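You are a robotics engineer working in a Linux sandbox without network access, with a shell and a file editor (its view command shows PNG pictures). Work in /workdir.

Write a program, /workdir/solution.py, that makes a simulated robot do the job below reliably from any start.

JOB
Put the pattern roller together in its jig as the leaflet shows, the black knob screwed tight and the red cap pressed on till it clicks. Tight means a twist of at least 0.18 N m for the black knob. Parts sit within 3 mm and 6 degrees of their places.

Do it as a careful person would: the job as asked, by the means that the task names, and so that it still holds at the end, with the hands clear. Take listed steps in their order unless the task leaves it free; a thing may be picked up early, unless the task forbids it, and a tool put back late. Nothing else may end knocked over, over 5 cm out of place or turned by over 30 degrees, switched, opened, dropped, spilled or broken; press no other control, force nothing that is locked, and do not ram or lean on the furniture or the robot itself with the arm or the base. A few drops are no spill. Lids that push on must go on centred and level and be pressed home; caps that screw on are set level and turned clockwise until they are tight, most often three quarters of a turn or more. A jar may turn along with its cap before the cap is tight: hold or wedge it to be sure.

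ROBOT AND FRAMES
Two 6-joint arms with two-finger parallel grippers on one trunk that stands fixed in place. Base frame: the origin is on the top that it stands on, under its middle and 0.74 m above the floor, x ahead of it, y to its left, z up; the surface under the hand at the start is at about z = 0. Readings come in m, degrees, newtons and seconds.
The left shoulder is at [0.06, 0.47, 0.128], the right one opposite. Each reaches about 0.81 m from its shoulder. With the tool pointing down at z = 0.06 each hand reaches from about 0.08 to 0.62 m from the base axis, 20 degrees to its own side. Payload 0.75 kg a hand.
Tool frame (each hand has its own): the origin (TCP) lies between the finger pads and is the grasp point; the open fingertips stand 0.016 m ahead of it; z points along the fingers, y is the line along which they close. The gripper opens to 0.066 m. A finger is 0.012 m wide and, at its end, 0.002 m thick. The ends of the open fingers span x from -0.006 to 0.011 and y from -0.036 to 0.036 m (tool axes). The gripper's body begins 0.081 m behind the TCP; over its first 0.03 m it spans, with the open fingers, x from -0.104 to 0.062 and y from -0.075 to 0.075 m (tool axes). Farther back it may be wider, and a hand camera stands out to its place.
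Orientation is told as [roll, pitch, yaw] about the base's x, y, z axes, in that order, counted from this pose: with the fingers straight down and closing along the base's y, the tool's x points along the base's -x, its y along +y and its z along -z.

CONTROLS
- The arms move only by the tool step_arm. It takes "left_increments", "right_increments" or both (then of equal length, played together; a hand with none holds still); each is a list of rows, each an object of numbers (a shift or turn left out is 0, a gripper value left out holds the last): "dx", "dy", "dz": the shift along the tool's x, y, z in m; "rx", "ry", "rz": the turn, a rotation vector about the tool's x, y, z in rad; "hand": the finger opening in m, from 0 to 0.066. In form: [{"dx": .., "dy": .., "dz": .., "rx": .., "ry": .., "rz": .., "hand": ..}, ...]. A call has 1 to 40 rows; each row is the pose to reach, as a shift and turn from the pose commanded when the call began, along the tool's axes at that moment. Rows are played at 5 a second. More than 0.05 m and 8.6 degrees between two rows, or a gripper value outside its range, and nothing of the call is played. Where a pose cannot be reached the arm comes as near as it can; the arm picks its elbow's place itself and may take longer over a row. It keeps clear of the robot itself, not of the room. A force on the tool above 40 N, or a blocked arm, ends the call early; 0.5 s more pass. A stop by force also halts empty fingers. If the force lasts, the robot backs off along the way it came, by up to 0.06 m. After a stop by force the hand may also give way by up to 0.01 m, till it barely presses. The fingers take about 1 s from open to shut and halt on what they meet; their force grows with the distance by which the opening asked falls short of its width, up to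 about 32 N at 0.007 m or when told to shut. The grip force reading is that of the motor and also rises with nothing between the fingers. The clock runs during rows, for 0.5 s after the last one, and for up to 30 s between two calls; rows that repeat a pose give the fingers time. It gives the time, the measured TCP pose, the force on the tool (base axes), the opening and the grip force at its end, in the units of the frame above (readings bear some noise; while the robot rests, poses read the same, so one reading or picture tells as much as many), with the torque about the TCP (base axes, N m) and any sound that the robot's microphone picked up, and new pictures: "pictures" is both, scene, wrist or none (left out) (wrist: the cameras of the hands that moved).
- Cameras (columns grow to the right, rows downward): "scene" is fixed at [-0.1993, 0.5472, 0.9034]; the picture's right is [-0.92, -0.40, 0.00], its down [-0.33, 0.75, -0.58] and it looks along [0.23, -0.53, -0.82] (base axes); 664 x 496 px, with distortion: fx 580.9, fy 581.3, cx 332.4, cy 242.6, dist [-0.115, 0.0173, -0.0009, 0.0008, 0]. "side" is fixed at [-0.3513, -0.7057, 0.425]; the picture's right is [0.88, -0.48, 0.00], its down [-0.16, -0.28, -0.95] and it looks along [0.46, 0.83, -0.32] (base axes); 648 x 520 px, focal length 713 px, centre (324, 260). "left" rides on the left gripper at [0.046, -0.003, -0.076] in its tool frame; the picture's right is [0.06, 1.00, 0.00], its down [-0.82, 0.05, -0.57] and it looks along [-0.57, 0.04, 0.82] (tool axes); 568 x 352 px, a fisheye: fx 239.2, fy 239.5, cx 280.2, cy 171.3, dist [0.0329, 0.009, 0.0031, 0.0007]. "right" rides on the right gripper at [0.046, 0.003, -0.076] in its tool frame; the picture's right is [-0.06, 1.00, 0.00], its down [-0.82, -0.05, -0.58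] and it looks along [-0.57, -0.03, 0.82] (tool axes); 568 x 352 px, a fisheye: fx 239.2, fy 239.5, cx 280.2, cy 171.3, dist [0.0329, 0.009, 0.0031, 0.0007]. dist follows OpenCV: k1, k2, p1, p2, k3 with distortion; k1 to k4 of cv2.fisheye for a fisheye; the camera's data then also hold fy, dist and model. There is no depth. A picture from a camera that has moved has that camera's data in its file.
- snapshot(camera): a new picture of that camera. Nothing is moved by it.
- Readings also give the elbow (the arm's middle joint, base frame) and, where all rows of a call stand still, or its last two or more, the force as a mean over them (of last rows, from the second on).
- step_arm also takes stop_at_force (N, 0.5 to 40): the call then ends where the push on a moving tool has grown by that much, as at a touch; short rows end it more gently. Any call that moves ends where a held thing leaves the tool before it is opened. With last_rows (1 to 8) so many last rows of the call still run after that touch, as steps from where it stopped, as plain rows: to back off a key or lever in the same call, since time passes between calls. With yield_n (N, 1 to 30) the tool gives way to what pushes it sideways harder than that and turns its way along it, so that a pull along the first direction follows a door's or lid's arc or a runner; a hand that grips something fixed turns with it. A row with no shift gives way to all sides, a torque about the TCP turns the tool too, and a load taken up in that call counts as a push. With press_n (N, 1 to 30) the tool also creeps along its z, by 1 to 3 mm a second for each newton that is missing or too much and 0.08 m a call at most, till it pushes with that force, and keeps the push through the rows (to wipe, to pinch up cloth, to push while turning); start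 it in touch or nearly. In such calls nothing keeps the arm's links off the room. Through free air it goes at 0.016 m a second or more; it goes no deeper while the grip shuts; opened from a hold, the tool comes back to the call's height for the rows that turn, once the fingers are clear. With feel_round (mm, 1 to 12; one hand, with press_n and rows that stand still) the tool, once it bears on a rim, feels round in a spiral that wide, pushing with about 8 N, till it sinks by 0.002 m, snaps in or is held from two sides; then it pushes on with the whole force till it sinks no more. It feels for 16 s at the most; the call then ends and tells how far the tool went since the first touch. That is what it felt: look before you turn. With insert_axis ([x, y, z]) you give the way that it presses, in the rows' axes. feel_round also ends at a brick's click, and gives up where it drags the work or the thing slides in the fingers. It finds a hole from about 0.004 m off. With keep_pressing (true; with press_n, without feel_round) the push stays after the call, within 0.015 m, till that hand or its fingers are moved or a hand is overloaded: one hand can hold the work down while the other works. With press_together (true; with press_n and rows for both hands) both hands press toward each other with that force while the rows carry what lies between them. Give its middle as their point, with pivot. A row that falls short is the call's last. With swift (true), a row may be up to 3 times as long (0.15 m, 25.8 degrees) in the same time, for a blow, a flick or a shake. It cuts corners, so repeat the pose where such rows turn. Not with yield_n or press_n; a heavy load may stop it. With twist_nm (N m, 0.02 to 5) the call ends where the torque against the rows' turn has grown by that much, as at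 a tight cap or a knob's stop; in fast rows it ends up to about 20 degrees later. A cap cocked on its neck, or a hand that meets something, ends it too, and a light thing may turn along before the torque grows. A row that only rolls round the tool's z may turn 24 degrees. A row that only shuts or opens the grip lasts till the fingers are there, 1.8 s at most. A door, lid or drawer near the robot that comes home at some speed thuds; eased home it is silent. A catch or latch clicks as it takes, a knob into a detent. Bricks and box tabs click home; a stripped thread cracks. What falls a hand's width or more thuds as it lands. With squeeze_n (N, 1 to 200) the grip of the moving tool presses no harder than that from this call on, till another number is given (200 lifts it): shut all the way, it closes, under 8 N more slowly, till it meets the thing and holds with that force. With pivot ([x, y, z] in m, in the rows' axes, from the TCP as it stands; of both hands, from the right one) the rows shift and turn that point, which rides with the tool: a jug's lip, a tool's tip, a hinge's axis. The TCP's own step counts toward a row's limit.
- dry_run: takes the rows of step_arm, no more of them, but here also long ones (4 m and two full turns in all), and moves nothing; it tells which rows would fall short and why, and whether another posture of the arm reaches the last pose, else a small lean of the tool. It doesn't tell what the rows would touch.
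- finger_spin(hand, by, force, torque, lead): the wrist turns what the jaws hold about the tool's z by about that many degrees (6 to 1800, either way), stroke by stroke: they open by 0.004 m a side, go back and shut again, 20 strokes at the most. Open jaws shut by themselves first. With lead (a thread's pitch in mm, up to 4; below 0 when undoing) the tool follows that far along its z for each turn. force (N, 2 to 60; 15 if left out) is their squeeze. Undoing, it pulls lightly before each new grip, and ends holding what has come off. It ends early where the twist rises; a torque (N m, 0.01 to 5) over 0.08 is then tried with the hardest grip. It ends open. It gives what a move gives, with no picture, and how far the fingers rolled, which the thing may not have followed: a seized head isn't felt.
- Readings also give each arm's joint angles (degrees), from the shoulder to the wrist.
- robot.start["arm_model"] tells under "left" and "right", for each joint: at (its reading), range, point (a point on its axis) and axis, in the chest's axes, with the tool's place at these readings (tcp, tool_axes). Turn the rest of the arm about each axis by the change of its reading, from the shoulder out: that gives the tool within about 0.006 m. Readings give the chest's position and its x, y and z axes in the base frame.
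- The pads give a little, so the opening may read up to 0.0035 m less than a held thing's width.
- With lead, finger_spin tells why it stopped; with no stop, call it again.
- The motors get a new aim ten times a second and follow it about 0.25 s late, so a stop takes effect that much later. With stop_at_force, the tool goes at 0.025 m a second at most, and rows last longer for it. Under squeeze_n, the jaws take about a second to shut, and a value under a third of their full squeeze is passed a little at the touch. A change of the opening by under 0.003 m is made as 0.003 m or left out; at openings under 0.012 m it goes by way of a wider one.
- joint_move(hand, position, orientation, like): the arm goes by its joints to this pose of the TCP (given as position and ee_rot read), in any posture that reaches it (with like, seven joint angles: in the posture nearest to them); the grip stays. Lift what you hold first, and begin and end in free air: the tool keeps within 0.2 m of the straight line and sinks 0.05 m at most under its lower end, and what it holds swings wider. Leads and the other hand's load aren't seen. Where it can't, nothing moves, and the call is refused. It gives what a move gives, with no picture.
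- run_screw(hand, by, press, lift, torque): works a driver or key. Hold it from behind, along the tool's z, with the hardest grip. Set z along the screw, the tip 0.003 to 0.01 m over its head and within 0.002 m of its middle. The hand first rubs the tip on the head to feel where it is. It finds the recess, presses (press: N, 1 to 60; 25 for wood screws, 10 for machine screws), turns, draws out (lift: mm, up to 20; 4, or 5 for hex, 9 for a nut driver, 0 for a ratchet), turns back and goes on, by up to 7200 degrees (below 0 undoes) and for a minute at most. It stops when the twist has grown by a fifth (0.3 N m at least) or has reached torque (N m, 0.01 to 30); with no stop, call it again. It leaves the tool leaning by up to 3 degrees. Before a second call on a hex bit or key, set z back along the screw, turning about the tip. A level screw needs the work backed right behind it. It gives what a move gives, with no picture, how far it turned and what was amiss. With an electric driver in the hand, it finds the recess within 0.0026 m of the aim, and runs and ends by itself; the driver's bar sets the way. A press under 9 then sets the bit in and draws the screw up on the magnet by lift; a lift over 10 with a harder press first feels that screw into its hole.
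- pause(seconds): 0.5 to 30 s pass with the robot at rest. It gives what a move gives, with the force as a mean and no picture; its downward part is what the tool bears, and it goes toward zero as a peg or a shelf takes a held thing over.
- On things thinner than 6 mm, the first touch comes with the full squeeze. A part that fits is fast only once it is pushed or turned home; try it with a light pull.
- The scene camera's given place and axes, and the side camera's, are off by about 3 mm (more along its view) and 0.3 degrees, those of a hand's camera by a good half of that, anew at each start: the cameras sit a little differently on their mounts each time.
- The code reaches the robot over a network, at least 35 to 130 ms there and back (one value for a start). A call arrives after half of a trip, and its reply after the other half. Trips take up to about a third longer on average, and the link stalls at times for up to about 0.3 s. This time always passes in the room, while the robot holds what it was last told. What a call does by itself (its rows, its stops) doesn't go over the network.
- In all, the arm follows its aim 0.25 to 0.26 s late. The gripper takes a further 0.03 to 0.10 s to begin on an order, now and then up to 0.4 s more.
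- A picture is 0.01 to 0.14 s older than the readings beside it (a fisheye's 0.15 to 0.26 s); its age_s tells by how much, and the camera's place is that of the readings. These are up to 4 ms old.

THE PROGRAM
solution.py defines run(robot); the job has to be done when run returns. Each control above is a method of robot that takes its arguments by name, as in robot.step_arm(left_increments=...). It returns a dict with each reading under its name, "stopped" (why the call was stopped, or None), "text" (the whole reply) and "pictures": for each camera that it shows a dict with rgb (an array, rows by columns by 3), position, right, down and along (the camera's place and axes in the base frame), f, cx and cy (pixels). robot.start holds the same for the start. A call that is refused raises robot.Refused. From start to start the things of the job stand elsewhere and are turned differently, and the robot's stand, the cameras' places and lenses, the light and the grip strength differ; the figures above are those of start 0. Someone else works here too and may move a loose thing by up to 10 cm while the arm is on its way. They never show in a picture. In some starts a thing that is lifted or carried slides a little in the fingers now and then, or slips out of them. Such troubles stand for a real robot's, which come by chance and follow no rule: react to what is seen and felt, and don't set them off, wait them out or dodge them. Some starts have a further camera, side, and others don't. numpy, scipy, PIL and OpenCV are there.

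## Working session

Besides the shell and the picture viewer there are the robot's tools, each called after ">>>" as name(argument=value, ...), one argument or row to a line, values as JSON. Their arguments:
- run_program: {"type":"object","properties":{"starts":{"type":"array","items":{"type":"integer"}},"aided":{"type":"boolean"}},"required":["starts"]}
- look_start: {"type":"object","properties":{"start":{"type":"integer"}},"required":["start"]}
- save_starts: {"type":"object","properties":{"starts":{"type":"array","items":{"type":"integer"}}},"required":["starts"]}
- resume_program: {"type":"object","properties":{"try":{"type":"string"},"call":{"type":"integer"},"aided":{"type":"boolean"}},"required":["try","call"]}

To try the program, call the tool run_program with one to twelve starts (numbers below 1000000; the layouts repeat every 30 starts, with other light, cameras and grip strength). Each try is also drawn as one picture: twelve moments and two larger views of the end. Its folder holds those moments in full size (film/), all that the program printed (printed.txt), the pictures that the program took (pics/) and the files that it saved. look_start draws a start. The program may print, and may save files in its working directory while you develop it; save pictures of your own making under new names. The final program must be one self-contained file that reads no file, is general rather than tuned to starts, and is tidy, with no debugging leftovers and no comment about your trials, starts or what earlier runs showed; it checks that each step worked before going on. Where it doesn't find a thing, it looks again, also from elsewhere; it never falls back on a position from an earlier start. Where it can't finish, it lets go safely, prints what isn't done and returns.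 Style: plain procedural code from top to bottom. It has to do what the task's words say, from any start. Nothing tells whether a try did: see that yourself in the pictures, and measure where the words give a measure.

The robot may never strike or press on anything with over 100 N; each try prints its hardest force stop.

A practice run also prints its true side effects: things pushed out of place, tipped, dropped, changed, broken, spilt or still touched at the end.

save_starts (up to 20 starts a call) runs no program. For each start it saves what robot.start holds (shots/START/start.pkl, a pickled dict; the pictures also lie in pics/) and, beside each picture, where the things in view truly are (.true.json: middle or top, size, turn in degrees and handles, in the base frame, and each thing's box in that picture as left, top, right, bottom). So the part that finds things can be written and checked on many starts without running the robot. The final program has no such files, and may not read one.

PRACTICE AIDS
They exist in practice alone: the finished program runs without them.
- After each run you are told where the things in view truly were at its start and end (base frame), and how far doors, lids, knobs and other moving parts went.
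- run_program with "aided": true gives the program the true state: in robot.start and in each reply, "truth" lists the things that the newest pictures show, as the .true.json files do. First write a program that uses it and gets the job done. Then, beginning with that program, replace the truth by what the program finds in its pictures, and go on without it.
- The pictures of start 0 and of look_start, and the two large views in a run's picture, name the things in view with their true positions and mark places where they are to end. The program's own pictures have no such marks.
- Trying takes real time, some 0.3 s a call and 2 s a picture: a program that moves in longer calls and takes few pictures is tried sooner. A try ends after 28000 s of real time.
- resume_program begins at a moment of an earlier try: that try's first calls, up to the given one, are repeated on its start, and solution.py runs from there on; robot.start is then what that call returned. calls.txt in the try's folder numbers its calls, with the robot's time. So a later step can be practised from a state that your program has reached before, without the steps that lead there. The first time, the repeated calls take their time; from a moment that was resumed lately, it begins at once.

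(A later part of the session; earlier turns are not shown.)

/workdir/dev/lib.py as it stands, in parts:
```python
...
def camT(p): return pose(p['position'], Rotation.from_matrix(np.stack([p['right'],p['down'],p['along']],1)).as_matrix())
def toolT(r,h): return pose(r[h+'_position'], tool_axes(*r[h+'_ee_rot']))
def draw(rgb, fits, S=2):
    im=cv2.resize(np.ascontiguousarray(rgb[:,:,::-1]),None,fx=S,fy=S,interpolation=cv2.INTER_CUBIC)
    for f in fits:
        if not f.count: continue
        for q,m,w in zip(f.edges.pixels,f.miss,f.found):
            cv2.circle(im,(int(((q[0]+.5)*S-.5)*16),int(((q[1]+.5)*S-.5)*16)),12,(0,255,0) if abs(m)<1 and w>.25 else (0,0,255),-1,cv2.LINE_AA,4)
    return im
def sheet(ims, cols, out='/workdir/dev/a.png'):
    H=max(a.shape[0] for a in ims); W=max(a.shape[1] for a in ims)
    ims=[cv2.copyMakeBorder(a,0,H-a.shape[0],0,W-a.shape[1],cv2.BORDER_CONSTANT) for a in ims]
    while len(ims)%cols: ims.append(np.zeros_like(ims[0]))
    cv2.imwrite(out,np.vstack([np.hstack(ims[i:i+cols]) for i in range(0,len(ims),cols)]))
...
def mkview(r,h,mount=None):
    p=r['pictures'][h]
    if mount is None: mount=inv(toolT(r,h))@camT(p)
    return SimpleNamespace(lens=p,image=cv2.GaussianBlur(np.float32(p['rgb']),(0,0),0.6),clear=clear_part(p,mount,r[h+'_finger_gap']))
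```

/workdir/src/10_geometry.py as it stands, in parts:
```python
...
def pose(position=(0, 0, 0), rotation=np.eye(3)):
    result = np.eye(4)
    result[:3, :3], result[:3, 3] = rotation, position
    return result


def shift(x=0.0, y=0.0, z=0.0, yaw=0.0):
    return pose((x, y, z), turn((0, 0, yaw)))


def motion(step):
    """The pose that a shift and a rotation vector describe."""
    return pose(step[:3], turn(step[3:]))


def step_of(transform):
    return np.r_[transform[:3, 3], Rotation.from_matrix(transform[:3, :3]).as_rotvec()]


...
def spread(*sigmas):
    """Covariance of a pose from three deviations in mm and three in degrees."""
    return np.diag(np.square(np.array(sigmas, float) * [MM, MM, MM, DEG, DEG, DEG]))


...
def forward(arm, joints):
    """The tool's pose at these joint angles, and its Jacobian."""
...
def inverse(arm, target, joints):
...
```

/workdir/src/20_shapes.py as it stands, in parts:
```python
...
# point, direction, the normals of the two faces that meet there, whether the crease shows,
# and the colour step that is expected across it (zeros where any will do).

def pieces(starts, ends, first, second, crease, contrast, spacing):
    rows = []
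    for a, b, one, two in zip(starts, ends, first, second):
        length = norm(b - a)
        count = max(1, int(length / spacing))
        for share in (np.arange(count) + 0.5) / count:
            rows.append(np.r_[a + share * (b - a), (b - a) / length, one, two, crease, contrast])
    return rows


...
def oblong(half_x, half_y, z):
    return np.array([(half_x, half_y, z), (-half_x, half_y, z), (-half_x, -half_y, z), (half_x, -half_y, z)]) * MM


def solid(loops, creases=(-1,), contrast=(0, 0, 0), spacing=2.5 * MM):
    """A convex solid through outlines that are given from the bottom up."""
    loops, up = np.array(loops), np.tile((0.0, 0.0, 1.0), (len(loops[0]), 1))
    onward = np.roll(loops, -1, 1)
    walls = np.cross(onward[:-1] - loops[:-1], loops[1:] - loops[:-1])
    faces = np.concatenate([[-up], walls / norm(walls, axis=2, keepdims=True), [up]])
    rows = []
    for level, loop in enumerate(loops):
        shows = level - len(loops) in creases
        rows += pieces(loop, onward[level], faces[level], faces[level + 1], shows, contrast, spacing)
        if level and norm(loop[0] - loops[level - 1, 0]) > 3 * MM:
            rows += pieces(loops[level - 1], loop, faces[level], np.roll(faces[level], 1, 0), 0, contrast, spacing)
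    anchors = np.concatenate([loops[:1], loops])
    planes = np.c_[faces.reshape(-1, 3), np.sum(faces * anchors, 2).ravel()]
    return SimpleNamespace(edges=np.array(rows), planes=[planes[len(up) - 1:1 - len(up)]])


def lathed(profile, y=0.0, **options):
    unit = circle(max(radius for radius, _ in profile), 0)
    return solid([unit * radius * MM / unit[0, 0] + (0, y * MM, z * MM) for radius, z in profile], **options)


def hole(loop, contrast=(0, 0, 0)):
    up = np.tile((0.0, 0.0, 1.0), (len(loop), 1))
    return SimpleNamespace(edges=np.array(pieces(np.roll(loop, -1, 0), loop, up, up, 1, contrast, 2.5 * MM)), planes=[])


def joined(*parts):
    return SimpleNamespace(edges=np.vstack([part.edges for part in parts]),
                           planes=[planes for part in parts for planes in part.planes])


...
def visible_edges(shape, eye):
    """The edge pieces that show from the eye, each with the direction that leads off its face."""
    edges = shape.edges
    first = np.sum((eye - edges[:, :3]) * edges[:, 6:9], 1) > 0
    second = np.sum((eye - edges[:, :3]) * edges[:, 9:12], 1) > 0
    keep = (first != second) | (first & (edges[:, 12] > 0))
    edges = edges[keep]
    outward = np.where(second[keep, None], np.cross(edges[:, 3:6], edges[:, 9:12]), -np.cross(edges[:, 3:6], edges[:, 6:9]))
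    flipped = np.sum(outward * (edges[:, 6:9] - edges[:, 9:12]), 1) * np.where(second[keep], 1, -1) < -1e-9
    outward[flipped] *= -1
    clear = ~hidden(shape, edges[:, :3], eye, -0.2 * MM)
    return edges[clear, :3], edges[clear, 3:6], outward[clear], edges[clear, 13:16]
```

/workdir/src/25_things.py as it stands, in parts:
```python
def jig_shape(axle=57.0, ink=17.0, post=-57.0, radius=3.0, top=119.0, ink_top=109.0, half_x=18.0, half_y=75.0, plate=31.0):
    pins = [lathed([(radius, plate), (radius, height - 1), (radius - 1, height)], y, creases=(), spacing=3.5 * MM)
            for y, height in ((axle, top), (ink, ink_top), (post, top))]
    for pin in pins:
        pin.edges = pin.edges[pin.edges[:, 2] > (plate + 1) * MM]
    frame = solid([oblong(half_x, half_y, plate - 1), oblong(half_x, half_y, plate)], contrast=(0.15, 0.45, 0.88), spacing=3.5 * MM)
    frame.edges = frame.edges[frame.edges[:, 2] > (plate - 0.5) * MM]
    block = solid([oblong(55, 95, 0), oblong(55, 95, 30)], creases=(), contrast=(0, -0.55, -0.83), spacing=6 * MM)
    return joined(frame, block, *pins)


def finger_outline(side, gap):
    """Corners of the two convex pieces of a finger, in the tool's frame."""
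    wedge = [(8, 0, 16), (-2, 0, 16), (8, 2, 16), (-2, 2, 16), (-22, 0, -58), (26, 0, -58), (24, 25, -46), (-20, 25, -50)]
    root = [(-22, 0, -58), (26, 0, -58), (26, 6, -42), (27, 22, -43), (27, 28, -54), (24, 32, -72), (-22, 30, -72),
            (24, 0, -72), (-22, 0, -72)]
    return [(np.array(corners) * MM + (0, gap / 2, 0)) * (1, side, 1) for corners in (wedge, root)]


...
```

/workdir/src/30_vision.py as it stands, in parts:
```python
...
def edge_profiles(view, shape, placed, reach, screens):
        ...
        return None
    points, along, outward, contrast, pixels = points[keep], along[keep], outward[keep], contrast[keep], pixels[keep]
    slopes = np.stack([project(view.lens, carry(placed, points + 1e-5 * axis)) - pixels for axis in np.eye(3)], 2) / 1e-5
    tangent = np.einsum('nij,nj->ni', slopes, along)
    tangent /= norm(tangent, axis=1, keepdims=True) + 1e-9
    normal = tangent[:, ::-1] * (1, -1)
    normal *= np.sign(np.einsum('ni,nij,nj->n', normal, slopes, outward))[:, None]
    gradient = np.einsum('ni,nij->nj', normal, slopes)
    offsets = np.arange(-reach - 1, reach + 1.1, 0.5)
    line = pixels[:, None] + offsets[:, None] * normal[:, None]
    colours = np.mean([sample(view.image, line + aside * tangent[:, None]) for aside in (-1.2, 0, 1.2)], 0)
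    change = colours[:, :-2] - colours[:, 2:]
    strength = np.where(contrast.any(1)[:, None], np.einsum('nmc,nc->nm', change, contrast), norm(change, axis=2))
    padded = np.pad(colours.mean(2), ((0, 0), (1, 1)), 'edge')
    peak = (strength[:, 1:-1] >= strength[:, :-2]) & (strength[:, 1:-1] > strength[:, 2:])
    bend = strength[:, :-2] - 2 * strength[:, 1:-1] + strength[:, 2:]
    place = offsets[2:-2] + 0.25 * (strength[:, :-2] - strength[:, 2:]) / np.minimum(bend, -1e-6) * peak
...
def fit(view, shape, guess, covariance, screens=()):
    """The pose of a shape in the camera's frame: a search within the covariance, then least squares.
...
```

View /workdir/dev/a.png

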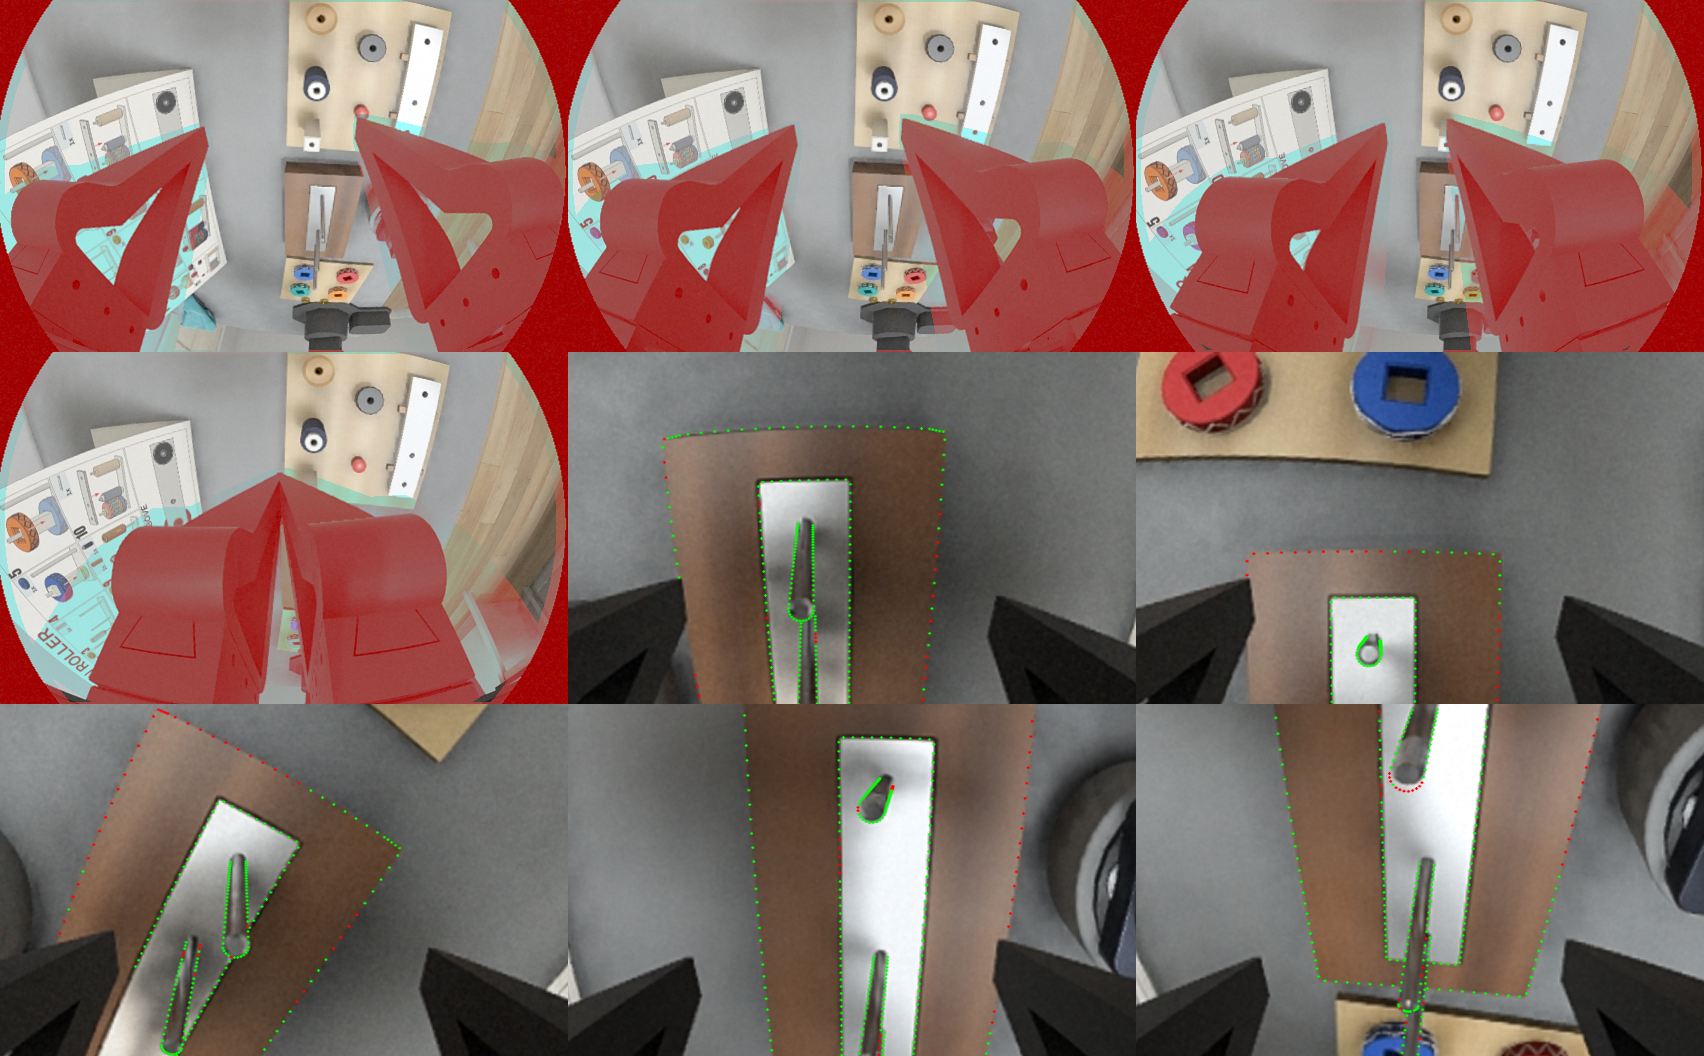

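```bash
cd /workdir; python - <<'EOF'
import re
s=open('src/25_things.py').read()
s=s.replace("def jig_shape(axle=57.0, ink=17.0, post=-57.0, radius=3.0, top=119.0, ink_top=109.0, half_x=18.0, half_y=75.0, plate=31.0):","def jig_shape(axle=57.0, ink=17.0, post=-57.0, ra=3.0, ri=3., rp=3., top=119.0, ink_top=109.0, post_top=118., half_x=18.0, half_y=75.0, plate=31.0, bx=55., by=95., bz=30.):")
s=s.replace("for y, height in ((axle, top), (ink, ink_top), (post, top))]","for y, height, radius in ((axle, top, ra), (ink, ink_top, ri), (post, post_top, rp))]")
s=s.replace("solid([oblong(55, 95, 0), oblong(55, 95, 30)], creases=(), contrast=(0, -0.55, -0.83)","solid([oblong(bx, by, 0), oblong(bx, by, bz)], creases=(), contrast=(1.0, 0, -1.2)")
s=s.replace("(-22, 0, -58), (26, 0, -58), (24, 25, -46), (-20, 25, -50)]","(-16, 2, -58), (22, 2, -58), (22, 22, -46), (-16, 22, -50)]")
s=s.replace("root = [(-22, 0, -58), (26, 0, -58), (26, 6, -42), (27, 22, -43), (27, 28, -54), (24, 32, -72), (-22, 30, -72),\n            (24, 0, -72), (-22, 0, -72)]","root = [(-16, 2, -58), (25, 8, -44), (26, 22, -46), (25, 27, -55), (20, 30, -72), (-16, 30, -72), (20, 6, -72), (-16, 6, -72)]")
open('src/25_things.py','w').write(s)
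EOF
cat >> dev/lib.py <<'EOF'
def mkarm(start,h):
    m=start['arm_model'][h]; c=np.array(start['chest position']); I=[0,1,3,4,5,6]
    ax=np.array(m['axis'])[I]; ax/=norm(ax,axis=1,keepdims=True)
    return SimpleNamespace(zero=np.radians(m['at'])[I],points=np.array(m['point'])[I]+c,axes=ax,tool_at_zero=pose(np.array(m['tcp'])+c,Rotation.from_matrix(np.array(m['tool_axes']).T).as_matrix()))
def rq(r,h): return np.radians(r[h+'_joint angles'])[[0,1,3,4,5,6]]
U=np.array([1000,1000,1000,57.3,57.3,57.3])
EOF
cat > dev/f4.py <<'EOF'
exec(open('/workdir/dev/lib.py').read())
from scipy.optimize import least_squares
L=pickle.load(open('runs/005_start0/log.pkl','rb'))
P=pickle.load(open('runs/005_start0/poses.pkl','rb')); J=shift(.125,.03,0)
D=dict(axle=57.0, ink=17.0, post=-57.0, ra=3.0, ri=3., rp=3., top=119.0, ink_top=109.0, post_top=118., half_x=18.0, half_y=75.0, plate=31.0, bx=55., by=95., bz=30.)
K=list(D); sig=dict.fromkeys(K,2.); sig.update(half_y=.001,plate=.001,bz=.3)
def fields(X):
    X=X*1000; F={k:np.zeros_like(X) for k in K}
    pin=X[:,2]>31.5
    for y,r,t in (('axle','ra','top'),('ink','ri','ink_top'),('post','rp','post_top')):
        m=pin&(abs(X[:,1]-D[y])<5); F[y][m,1]=1; d=X[m,:2]-(0,D[y]); F[r][m,:2]=d/norm(d,axis=1,keepdims=True); F[t][m&(X[:,2]>D[t]-1.1),2]=1
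    pl=~pin&(abs(X[:,0])<20)&(abs(X[:,1])<77); bl=~pin&~pl
    F['half_x'][pl,0]=np.sign(X[pl,0]); F['half_y'][pl,1]=np.sign(X[pl,1]); F['plate'][pl,2]=1
    F['bx'][bl,0]=np.sign(X[bl,0]); F['by'][bl,1]=np.sign(X[bl,1]); F['bz'][bl,2]=X[bl,2]/30
    return F,pin,pl,bl
V=[mkview(r,h) for h,r,T in P]; T=[inv(t)@J for h,r,t in P]
for it in range(3):
    S=jig_shape(**D); A=np.zeros((len(K)+3,)*2); b=np.zeros(len(K)+3); FF=[]
    for i,v in enumerate(V):
        f=fit(v,S,T[i],spread(2,2,2,1,1,1)); T[i]=f.pose; FF.append(f)
        F,pin,pl,bl=fields(f.edges.points); Jp=f.edges.jacobian
        Jd=np.stack([(F[k]*Jp[:,:3]).sum(1)*MM for k in K]+[pin*1.,pl*1.,bl*1.],1); w=f.found/(1+(f.miss/1.)**2)**2
        Pj=lambda Y: Y-Jp@np.linalg.solve(Jp.T*w@Jp,Jp.T*w@Y)
        Jd=Pj(Jd); A+=Jd.T*w@Jd; b+=Jd.T@(w*Pj(f.miss))
    d=np.linalg.solve(A+np.diag([.3**2/sig[k]**2 for k in K]+[1,1,1]),b)
    for k,x in zip(K,d): D[k]+=x
    print({k:round(float(x),2) for k,x in D.items()},d[-3:],np.mean([f.share for f in FF]))
pickle.dump([(h,r,f.pose,f.information) for (h,r,_),f in zip(P,FF)],open('dev/jigfits.pkl','wb'))
EOF
python dev/f4.py
cat > dev/f5.py <<'EOF'
exec(open('/workdir/dev/lib.py').read())
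from scipy.optimize import least_squares
L=pickle.load(open('runs/005_start0/log.pkl','rb')); P=pickle.load(open('dev/jigfits.pkl','rb'))
for h in ('left','right'):
    arm=mkarm(L[0][2],h); Q=[p for p in P if p[0]==h]
    M=motion(np.mean([step_of(inv(toolT(r,h))@camT(r['pictures'][h])) for _,r,_,_ in Q],0))
    for src in ('tool','cam','both'):
        qs=[]
        for _,r,_,_ in Q:
            a=inverse(arm,toolT(r,h),rq(r,h)); b=inverse(arm,camT(r['pictures'][h])@inv(M),rq(r,h)); qs.append({'tool':a,'cam':b,'both':(a+b)/2}[src])
        def res(x):
            return np.array([step_of(inv(forward(arm,q+x[:6])[0])@shift(.125,.03)@motion(x[12:])@inv(T)@inv(M)@inv(motion(x[6:12]))) for q,(_,r,T,I) in zip(qs,Q)])*U
        f=lambda x: np.r_[(res(x)/[.3,.3,.3,.15,.15,.15]).ravel(),x[:6]/(5*DEG),x[6:12]*U/[1.5,1.5,1.5,.2,.2,.2],x[12:]*U/[3,3,1,.1,.1,1]]
        s=least_squares(f,np.zeros(18),loss='soft_l1',x_scale=.001); e=res(s.x)
        print(h,src,'mad',np.median(abs(e),0)*1.48,'dq',s.x[:6]/DEG,'mount',s.x[6:12]*U,'jig',s.x[12:]*U)
EOF
python dev/f5.py
```

```text
{'axle': 56.92, 'ink': 16.83, 'post': -57.67, 'ra': 3.06, 'ri': 3.04, 'rp': 3.02, 'top': 118.78, 'ink_top': 108.83, 'post_top': 117.41, 'half_x': 18.01, 'half_y': 75.0, 'plate': 31.0, 'bx': 55.21, 'by': 95.04, 'bz': 29.96} [-0.14 -0.51 -0.19] 0.9361205558309773
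{'axle': 56.87, 'ink': 16.76, 'post': -57.85, 'ra': 3.08, 'ri': 3.06, 'rp': 3.03, 'top': 118.62, 'ink_top': 108.7, 'post_top': 117.19, 'half_x': 18.02, 'half_y': 75.0, 'plate': 31.0, 'bx': 55.29, 'by': 95.07, 'bz': 29.94} [-0.15 -0.52 -0.24] 0.9435280810908194
{'axle': 56.87, 'ink': 16.73, 'post': -57.9, 'ra': 3.09, 'ri': 3.08, 'rp': 3.04, 'top': 118.49, 'ink_top': 108.61, 'post_top': 117.07, 'half_x': 18.01, 'half_y': 75.0, 'plate': 31.0, 'bx': 55.26, 'by': 95.04, 'bz': 29.92} [-0.16 -0.5  -0.19] 0.9416934929130464
left tool mad [0.16 0.11 0.2  0.06 0.11 0.06] dq [ 0.76  0.06  0.07 -2.35  0.11 -1.84] mount [-0.87  2.39 -0.58 -0.32 -0.05  0.  ] jig [-0.16  2.24 -0.11 -0.01  0.   -0.06]
left cam mad [0.26 0.13 0.15 0.06 0.05 0.04] dq [ 0.79  0.03 -0.01 -2.4   0.25 -1.87] mount [-0.91  2.58 -0.01 -0.28 -0.1   0.  ] jig [-0.08  2.31 -0.09 -0.01  0.01 -0.13]
left both mad [0.2  0.09 0.22 0.06 0.08 0.06] dq [ 0.77  0.05  0.03 -2.38  0.18 -1.86] mount [-0.89  2.48 -0.3  -0.3  -0.08  0.  ] jig [-0.11  2.27 -0.1  -0.01  0.01 -0.1 ]
right tool mad [0.19 0.13 0.33 0.09 0.12 0.07] dq [ 2.39  1.01 -0.92 -6.19 -1.14 -0.7 ] mount [ 1.31  1.   -1.44 -0.02 -0.01 -0.  ] jig [ 0.53 -0.81 -0.6   0.07  0.01  0.61]
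right cam mad [0.17 0.16 0.61 0.05 0.09 0.05] dq [ 2.44  0.94 -0.72 -6.18 -1.27 -0.56] mount [ 1.51  0.6  -1.75 -0.01 -0.02 -0.  ] jig [ 0.44 -1.24 -0.74  0.08  0.01  0.54]
right both mad [0.17 0.12 0.48 0.07 0.09 0.05] dq [ 2.42  0.97 -0.82 -6.18 -1.21 -0.63] mount [ 1.42  0.8  -1.57 -0.01 -0.02 -0.  ] jig [ 0.48 -1.04 -0.69  0.08  0.01  0.57]
```

```bash
cd /workdir; cat > dev/f6.py <<'EOF'
exec(open('/workdir/dev/lib.py').read())
import collections
L=pickle.load(open('runs/005_start0/log.pkl','rb'))
print(collections.Counter(n for n,_,_ in L))
arms={h:mkarm(L[0][2],h) for h in ('left','right')}; q0=None; k=0
for n,kw,r in L[1:]:
    if 'cmd' in r and not r['pictures'] and not n.endswith(':jig') and not n.endswith(':'):
        h,p,R=r['cmd']; q=inverse(arms[h],toolT(r,h),rq(r,h)); qc=inverse(arms[h],pose(p,R),q)
        if q0 is None or n!=n0: q0=q; n0=n; print(n,h,len(kw[h+'_increments']))
        k+=1
        if k<48: print('cmd',(qc-q0)/DEG,'got',(q-q0)/DEG, np.array(r[h+'_contact_force']))
print(r['text'])
EOF
python dev/f6.py
```

```text
Counter({'step_arm:small': 108, 'dry_run:': 103, 'step_arm:jig': 46, 'step_arm:gap': 8, 'step_arm:': 6, 'start': 1})
step_arm:small left 2
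cmd [ 0.02 -1.07  0.03  0.93 -0.12 -0.29] got [0. 0. 0. 0. 0. 0.] [ 1.1 -1.7 -0.6]
cmd [-0.12 -1.04 -0.01  0.93 -0.11 -0.43] got [-0.   -0.02  0.01 -0.    0.01 -0.  ] [ 0.2 -3.9 -0.3]
cmd [-0.27 -1.01 -0.05  0.93 -0.1  -0.58] got [-0.   -0.02  0.01 -0.    0.01 -0.  ] [ 0.1 -2.6 -0.1]
cmd [-0.41 -0.98 -0.1   0.93 -0.09 -0.72] got [-0.01 -0.09  0.08  0.02 -0.09 -0.01] [-0.2 -0.5 -0.2]
cmd [-0.56 -0.95 -0.14  0.93 -0.08 -0.87] got [-0.02 -0.09  0.08  0.01 -0.09 -0.13] [-0.9 -1.3 -0.2]
cmd [-0.7  -0.91 -0.19  0.93 -0.07 -1.01] got [-0.2  -0.09  0.08  0.01 -0.09 -0.3 ] [-1.   0.5 -1.1]
cmd [-0.56 -0.95 -0.14  0.93 -0.08 -0.87] got [-0.22 -0.09  0.06  0.01 -0.07 -0.32] [-0.2 -0.6 -1.2]
cmd [-0.41 -0.98 -0.1   0.93 -0.09 -0.72] got [-0.21 -0.07  0.02  0.01 -0.05 -0.32] [ 0.1  0.5 -0.9]
cmd [-0.27 -1.01 -0.05  0.93 -0.1  -0.58] got [-0.21 -0.08  0.01  0.01 -0.03 -0.32] [ 0.3 -1.1 -0.9]
cmd [-0.12 -1.04 -0.01  0.93 -0.11 -0.43] got [-0.21 -0.08 -0.01  0.01 -0.01 -0.22] [ 0.6 -0.7 -0.8]
cmd [ 0.02 -1.07  0.03  0.93 -0.12 -0.29] got [-0.17 -0.07 -0.02  0.02 -0.01 -0.07] [-0.2 -0.8 -0.9]
cmd [ 0.17 -1.1   0.07  0.93 -0.13 -0.14] got [-0.09 -0.13  0.01  0.03 -0.08  0.01] [ 2.3 -3.3 -0.1]
cmd [ 0.32 -1.13  0.11  0.93 -0.14  0.  ] got [ 0.18 -0.15  0.04  0.04 -0.08  0.27] [ 1.4 -3.   1.2]
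cmd [ 0.46 -1.16  0.15  0.93 -0.15  0.15] got [ 0.29 -0.15  0.07  0.04 -0.12  0.39] [ 1.9 -1.9 -1. ]
cmd [ 0.61 -1.19  0.19  0.93 -0.16  0.29] got [ 0.46 -0.18  0.04 -0.06 -0.07  0.58] [ 1.7 -3.5  0.2]
cmd [ 0.46 -1.16  0.15  0.93 -0.15  0.15] got [ 0.47 -0.2   0.07 -0.06 -0.07  0.59] [ 1.3 -4.1  0.8]
cmd [ 0.32 -1.13  0.11  0.93 -0.14  0.  ] got [ 0.47 -0.2   0.07 -0.06 -0.07  0.59] [ 0.9 -4.8  1.5]
cmd [ 0.17 -1.1   0.07  0.93 -0.13 -0.14] got [ 0.47 -0.22  0.1  -0.06 -0.08  0.59] [ 0.7 -1.3 -0.7]
cmd [ 0.15 -1.28  0.31  0.93 -0.19 -0.17] got [ 0.47 -0.22  0.08 -0.06 -0.06  0.59] [ 1.6 -3.9 -0.9]
cmd [ 0.12 -1.47  0.55  0.93 -0.25 -0.19] got [ 0.45 -0.18  0.19  0.01  0.    0.45] [ 1.  -7.3 -0.5]
cmd [ 0.1  -1.65  0.79  0.93 -0.31 -0.22] got [ 0.46 -0.3   0.52 -0.01 -0.12  0.46] [ 0.5 -5.9  0.7]
cmd [ 0.07 -1.83  1.02  0.93 -0.36 -0.24] got [ 0.47 -0.61  0.83  0.01 -0.2   0.47] [ 0.5 -6.5  0. ]
cmd [ 0.05 -2.01  1.26  0.93 -0.42 -0.27] got [ 0.45 -0.63  0.85  0.01 -0.21  0.45] [ 0.2 -7.1  0.4]
cmd [ 0.02 -2.19  1.5   0.93 -0.48 -0.29] got [ 0.46 -0.91  1.3   0.01 -0.38  0.36] [ 1.  -7.1  0.9]
cmd [ 0.05 -2.01  1.26  0.93 -0.42 -0.27] got [ 0.46 -0.91  1.3   0.01 -0.38  0.36] [ 0.  -4.9  0.4]
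cmd [ 0.07 -1.83  1.02  0.93 -0.36 -0.24] got [ 0.44 -0.91  1.28  0.01 -0.37  0.35] [-0.5 -2.2 -0.3]
cmd [ 0.1  -1.65  0.79  0.93 -0.31 -0.22] got [ 0.44 -0.92  1.28 -0.01 -0.25  0.35] [-0.5  1.1 -2.4]
cmd [ 0.12 -1.47  0.55  0.93 -0.25 -0.19] got [ 0.44 -0.91  1.23 -0.01 -0.21  0.35] [-1.2  2.5 -2.6]
cmd [ 0.15 -1.28  0.31  0.93 -0.19 -0.17] got [ 0.42 -1.01  1.01 -0.05 -0.31  0.33] [-1.4  4.7 -1. ]
cmd [ 0.17 -1.1   0.07  0.93 -0.13 -0.14] got [ 0.35 -0.94  0.64 -0.03 -0.11  0.25] [-0.3  5.  -1.3]
cmd [ 0.19 -0.92 -0.17  0.93 -0.07 -0.12] got [ 0.4  -0.89  0.54 -0.01 -0.15  0.3 ] [-0.6  6.1 -1.1]
cmd [ 0.22 -0.74 -0.41  0.93 -0.01 -0.09] got [ 0.4  -0.67  0.18 -0.01 -0.02  0.3 ] [-0.6  4.8 -2. ]
cmd [ 0.24 -0.56 -0.65  0.93  0.05 -0.07] got [ 0.42 -0.51 -0.06 -0.01  0.07  0.32] [-0.7  5.8 -1.4]
cmd [ 0.22 -0.74 -0.41  0.93 -0.01 -0.09] got [ 0.43 -0.48 -0.13 -0.01  0.1   0.33] [-1.5  5.2 -1.3]
cmd [ 0.19 -0.92 -0.17  0.93 -0.07 -0.12] got [ 0.42 -0.44 -0.18 -0.01  0.12  0.32] [-0.2  1.4  1. ]
cmd [ 0.17 -1.1   0.07  0.93 -0.13 -0.14] got [ 0.41 -0.49 -0.04  0.01 -0.08  0.31] [ 0.6 -3.1  0.7]
cmd [ 0.17 -1.15 -0.07  0.93  0.05 -0.14] got [ 0.42 -0.5  -0.02 -0.01  0.02  0.32] [ 0.6 -1.3 -0.5]
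cmd [ 0.17 -1.19 -0.21  0.93  0.23 -0.14] got [ 0.42 -0.5  -0.02 -0.01  0.02  0.32] [ 0.1 -0.9 -1.2]
cmd [ 0.17 -1.23 -0.35  0.93  0.42 -0.14] got [ 0.44 -0.48 -0.02 -0.08  0.39  0.35] [ 0.2 -0.2 -1.1]
cmd [ 0.17 -1.27 -0.49  0.93  0.6  -0.14] got [ 0.36 -0.44 -0.06 -0.01  0.6   0.25] [-1.1  0.7 -1.3]
cmd [ 0.17 -1.31 -0.63  0.93  0.78 -0.14] got [ 0.36 -0.48 -0.04 -0.03  0.72  0.25] [ 0.6  0.  -1.3]
cmd [ 0.17 -1.35 -0.78  0.93  0.96 -0.14] got [ 0.36 -0.49 -0.07 -0.03  0.76  0.25] [-0.1 -0.1 -2.4]
cmd [ 0.17 -1.31 -0.63  0.93  0.78 -0.14] got [ 0.36 -0.47 -0.11 -0.03  0.78  0.25] [ 0.2  0.1 -2.2]
cmd [ 0.17 -1.27 -0.49  0.93  0.6  -0.14] got [ 0.34 -0.51 -0.13 -0.01  0.75  0.23] [-0.7 -1.2 -0.8]
cmd [ 0.17 -1.23 -0.35  0.93  0.42 -0.14] got [ 0.42 -0.53 -0.1  -0.08  0.52  0.33] [ 0.1 -0.2 -1.1]
cmd [ 0.17 -1.19 -0.21  0.93  0.23 -0.14] got [ 0.41 -0.5  -0.14 -0.06  0.43  0.32] [-0.4 -0.4  0.2]
cmd [ 0.17 -1.15 -0.07  0.93  0.05 -0.14] got [ 0.39 -0.48 -0.19 -0.03  0.26  0.29] [ 0.1 -3.3  1. ]
time_s: 210.6
left_position: [0.1505, 0.2512, 0.1982]
left_ee_rot: [0.8, 0.5, -89.9]
left_contact_force: [0.9, -0.2, 0.7]
left_torque: [0.0, 0.03, 0.01]
left_finger_gap: 0.066
left_finger_force: 0.1
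left_joint angles: [68.2, -22.7, 0.0, 118.4, -0.9, 84.6, -21.6]
left_elbow: [0.0369, 0.5268, 0.4282]
right_position: [0.1496, -0.2492, 0.2006]
right_ee_rot: [-0.6, -0.5, 89.9]
right_contact_force: [0.2, 4.2, 1.7]
right_torque: [0.08, -0.11, -0.07]
right_finger_gap: 0.066
right_finger_force: 0.1
right_joint angles: [68.2, -23.0, 0.0, 118.2, -0.4, 84.2, -21.7]
right_elbow: [0.037, -0.5281, 0.4271]
right joints allow a turn about the tool's z of: [190.0, -150.0]
chest position: [0.0, -0.0002, 0.128]
chest axes: [[1.0, 0.0, 0.0], [0.0, 1.0, 0.0], [0.0, 0.0, 1.0]]
```

```bash
cd /workdir; python - <<'EOF'
s=open('src/20_shapes.py').read()
s=s.replace("# and the colour step that is expected across it (zeros where any will do).","# the colour step that is expected across it (zeros where any will do) and by how many pixels it shows inward.")
s=s.replace("def solid(loops, creases=(-1,), contrast=(0, 0, 0), spacing=2.5 * MM):","def solid(loops, creases=(-1,), contrast=ANY, spacing=2.5 * MM):")
s=s.replace("def hole(loop, contrast=(0, 0, 0)):","def hole(loop, contrast=ANY):")
s=s.replace("edges[clear, 13:16]","edges[clear, 13:]")
s=s.replace("def pieces(","ANY = (0, 0, 0, 0)\nBRIGHTER = (0.58, 0.58, 0.58, 0)\n\n\ndef pieces(")
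open('src/20_shapes.py','w').write(s)
s=open('src/30_vision.py').read()
s=s.replace("    offsets = np.arange(-reach - 1","    pixels, contrast = pixels - contrast[:, 3:] * normal, contrast[:, :3]\n    offsets = np.arange(-reach - 1")
open('src/30_vision.py','w').write(s)
s=open('src/25_things.py').read()
i=s.index('def finger_outline')
s='''AXLE, INK_PIN, POST = (57, 119), (17, 109), (-58, 117)
FRAME_TOP = 31


def pin_shape(y, top):
    pin = lathed([(3, FRAME_TOP), (3, top - 1), (2, top)], y, creases=(), spacing=3.5 * MM)
    pin.edges = pin.edges[pin.edges[:, 2] > (FRAME_TOP + 1) * MM]
    return pin


def jig_shape():
    frame = solid([oblong(18, 75, 30), oblong(18, 75, FRAME_TOP)], contrast=(0.15, 0.45, 0.88, 0.5), spacing=3.5 * MM)
    frame.edges = frame.edges[frame.edges[:, 2] > 30.5 * MM]
    block = solid([oblong(55, 95, 0), oblong(55, 95, 30)], creases=(), contrast=(1.0, 0, -1.2, 0), spacing=6 * MM)
    return joined(frame, block, *(pin_shape(*pin) for pin in (AXLE, INK_PIN, POST)))


def fingers_shape(gap):
    tips = []
    for side in (-1, 1):
        loops = [oblong(15.5, 9.5, -30) + (3 * MM, side * (gap / 2 + 10.5 * MM), 0),
                 oblong(4.7, 1, 15.5) + (3 * MM, side * (gap / 2 + 1 * MM), 0)]
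        tip = solid(loops, creases=(), contrast=(-0.58, -0.58, -0.58, 0), spacing=1.5 * MM)
        tip.edges = tip.edges[tip.edges[:, 2] > -20 * MM]
        tips.append(tip)
    return joined(*tips)


'''+s[i:]
open('src/25_things.py','w').write(s)
EOF
cat > dev/f7.py <<'EOF'
exec(open('/workdir/dev/lib.py').read())
from scipy.optimize import least_squares
# finger outline: fit lines in tool frame + per-picture mount
MOUNT={'left':motion(np.array([46.41,-2.82,-74.9,-28.09,-26.44,83.64])/U),'right':motion(np.array([46.46,2.77,-76.79,-26.88,-28.53,90.22])/U)}
L=pickle.load(open('runs/005_start0/log.pkl','rb'))
D=[(0,h,r) for n,kw,r in L if n.endswith(':gap') for h in r['pictures'] if r[h+'_finger_gap']>.02]
for s in range(1,30):
    r=pickle.load(open(f'shots/{s}/start.pkl','rb')); D+=[(s,'left',r),(s,'right',r)]
def shape(p,gap):
    tips=[]
    for side in (-1,1):
        def loop(x0,x1,y0,y1,z):
            a,b=sorted([side*(gap/2+y0*MM),side*(gap/2+y1*MM)]); return np.array([(x1*MM,b,z*MM),(x0*MM,b,z*MM),(x0*MM,a,z*MM),(x1*MM,a,z*MM)])
        tip=solid([loop(p[0],p[1],p[2],p[3],-24),loop(p[4],p[5],p[6],p[7],p[8])],creases=(),contrast=(-.58,-.58,-.58,0),spacing=1.5*MM)
        tip.edges=tip.edges[tip.edges[:,2]>-20*MM]; tips.append(tip)
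    return joined(*tips)
p=np.array([-10,15,0,15,-1.5,7.6,0,1.5,15.5]); T={}
V=[]
for s,h,r in D:
    v=mkview(r,h); v.clear=np.ones_like(v.clear); V.append(v)
for it in range(5):
    A=np.zeros((9,9)); b=np.zeros(9); FF=[]; grp={}
    for (s,h,r),v in zip(D,V):
        f=fit(v,shape(p,r[h+'_finger_gap']),inv(MOUNT[h]),spread(1.5,1.5,1.5,.2,.2,.2)); FF.append(f)
        X=f.edges.points*1000; t=(X[:,2]+24)/(p[8]+24); g=f.edges.jacobian[:,:3]*MM; sg=np.sign(X[:,1])
        x0=p[0]+t*(p[4]-p[0]); x1=p[1]+t*(p[5]-p[1]); y0=p[2]+t*(p[6]-p[2]); y1=p[3]+t*(p[7]-p[3])
        u=(X[:,0]-x0)/(x1-x0); w=(abs(X[:,1])-r[h+'_finger_gap']*500-y0)/(y1-y0); gy=g[:,1]*sg
        Jd=np.c_[g[:,0]*(1-t)*(1-u),g[:,0]*(1-t)*u,gy*(1-t)*(1-w),gy*(1-t)*w,g[:,0]*t*(1-u),g[:,0]*t*u,gy*t*(1-w),gy*t*w,g[:,2]*t]
        grp.setdefault((s,h),[]).append((f.edges.jacobian,Jd,f.miss+f.edges.jacobian@step_of(MOUNT[h]@f.pose),f.found/(1+f.miss**2)**2/.4**2/3))
    for k,g in grp.items():
        Jp,Jd,m,w=[np.concatenate(a) for a in zip(*g)]; C=inv(Jp.T*w@Jp+inv(spread(1.5,1.5,1.5,.2,.2,.2))); B=Jd.T*w@Jp
        A+=Jd.T*w@Jd-B@C@B.T; b+=Jd.T@(w*m)-B@C@(Jp.T@(w*m))
    p=p+np.linalg.solve(A+np.eye(9)*.5,b); print(p,np.mean([f.share for f in FF]))
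E=np.array([step_of(MOUNT[h]@f.pose)*U for (s,h,r),f in zip(D,FF)]); print(E[:10],E[10:].mean(0),E[10:].std(0))
sheet([draw(V[i].lens['rgb'],[FF[i]],3)[300:760,380:1300] for i in (0,1,8,9,12,13)],2)
EOF
python dev/f7.py
```

```text
[-10.87  16.94   1.26  17.3   -1.07   8.65  -0.03   1.58  16.25] 0.8683155080213905
[-13.55  16.84   2.83  18.69  -1.08   8.79  -0.07   1.58  16.08] 0.9708462332301342
[-14.98  16.75   3.57  19.03  -1.22   8.69  -0.02   1.66  16.28] 0.9779411764705884
[-15.32  16.7    3.74  19.14  -1.23   8.68  -0.03   1.67  16.26] 0.9784482758620691
[-15.36  16.68   3.76  19.17  -1.22   8.69  -0.04   1.65  16.23] 0.9787018255578093
[[-1.59 -0.04  0.14 -0.07  0.1   0.01]
 [ 1.34 -1.52 -0.01  0.15  0.07  0.01]
 [-1.52 -0.07 -0.06 -0.12  0.08 -0.03]
 [ 1.42 -1.54 -0.23  0.16 -0.   -0.  ]
 [-1.56 -0.06  0.05 -0.13  0.11 -0.03]
 [ 1.36 -1.55 -0.09  0.17  0.   -0.01]
 [-1.64 -0.07  0.22 -0.08  0.05 -0.03]
 [ 1.28 -1.54  0.13  0.17  0.03  0.01]
 [-1.54 -0.08 -0.01 -0.03  0.04 -0.07]
 [ 1.43 -1.54 -0.24  0.18  0.01  0.02]] [-0.   -0.32 -0.01  0.04 -0.    0.  ] [1.31 1.12 1.61 0.06 0.06 0.11]
```

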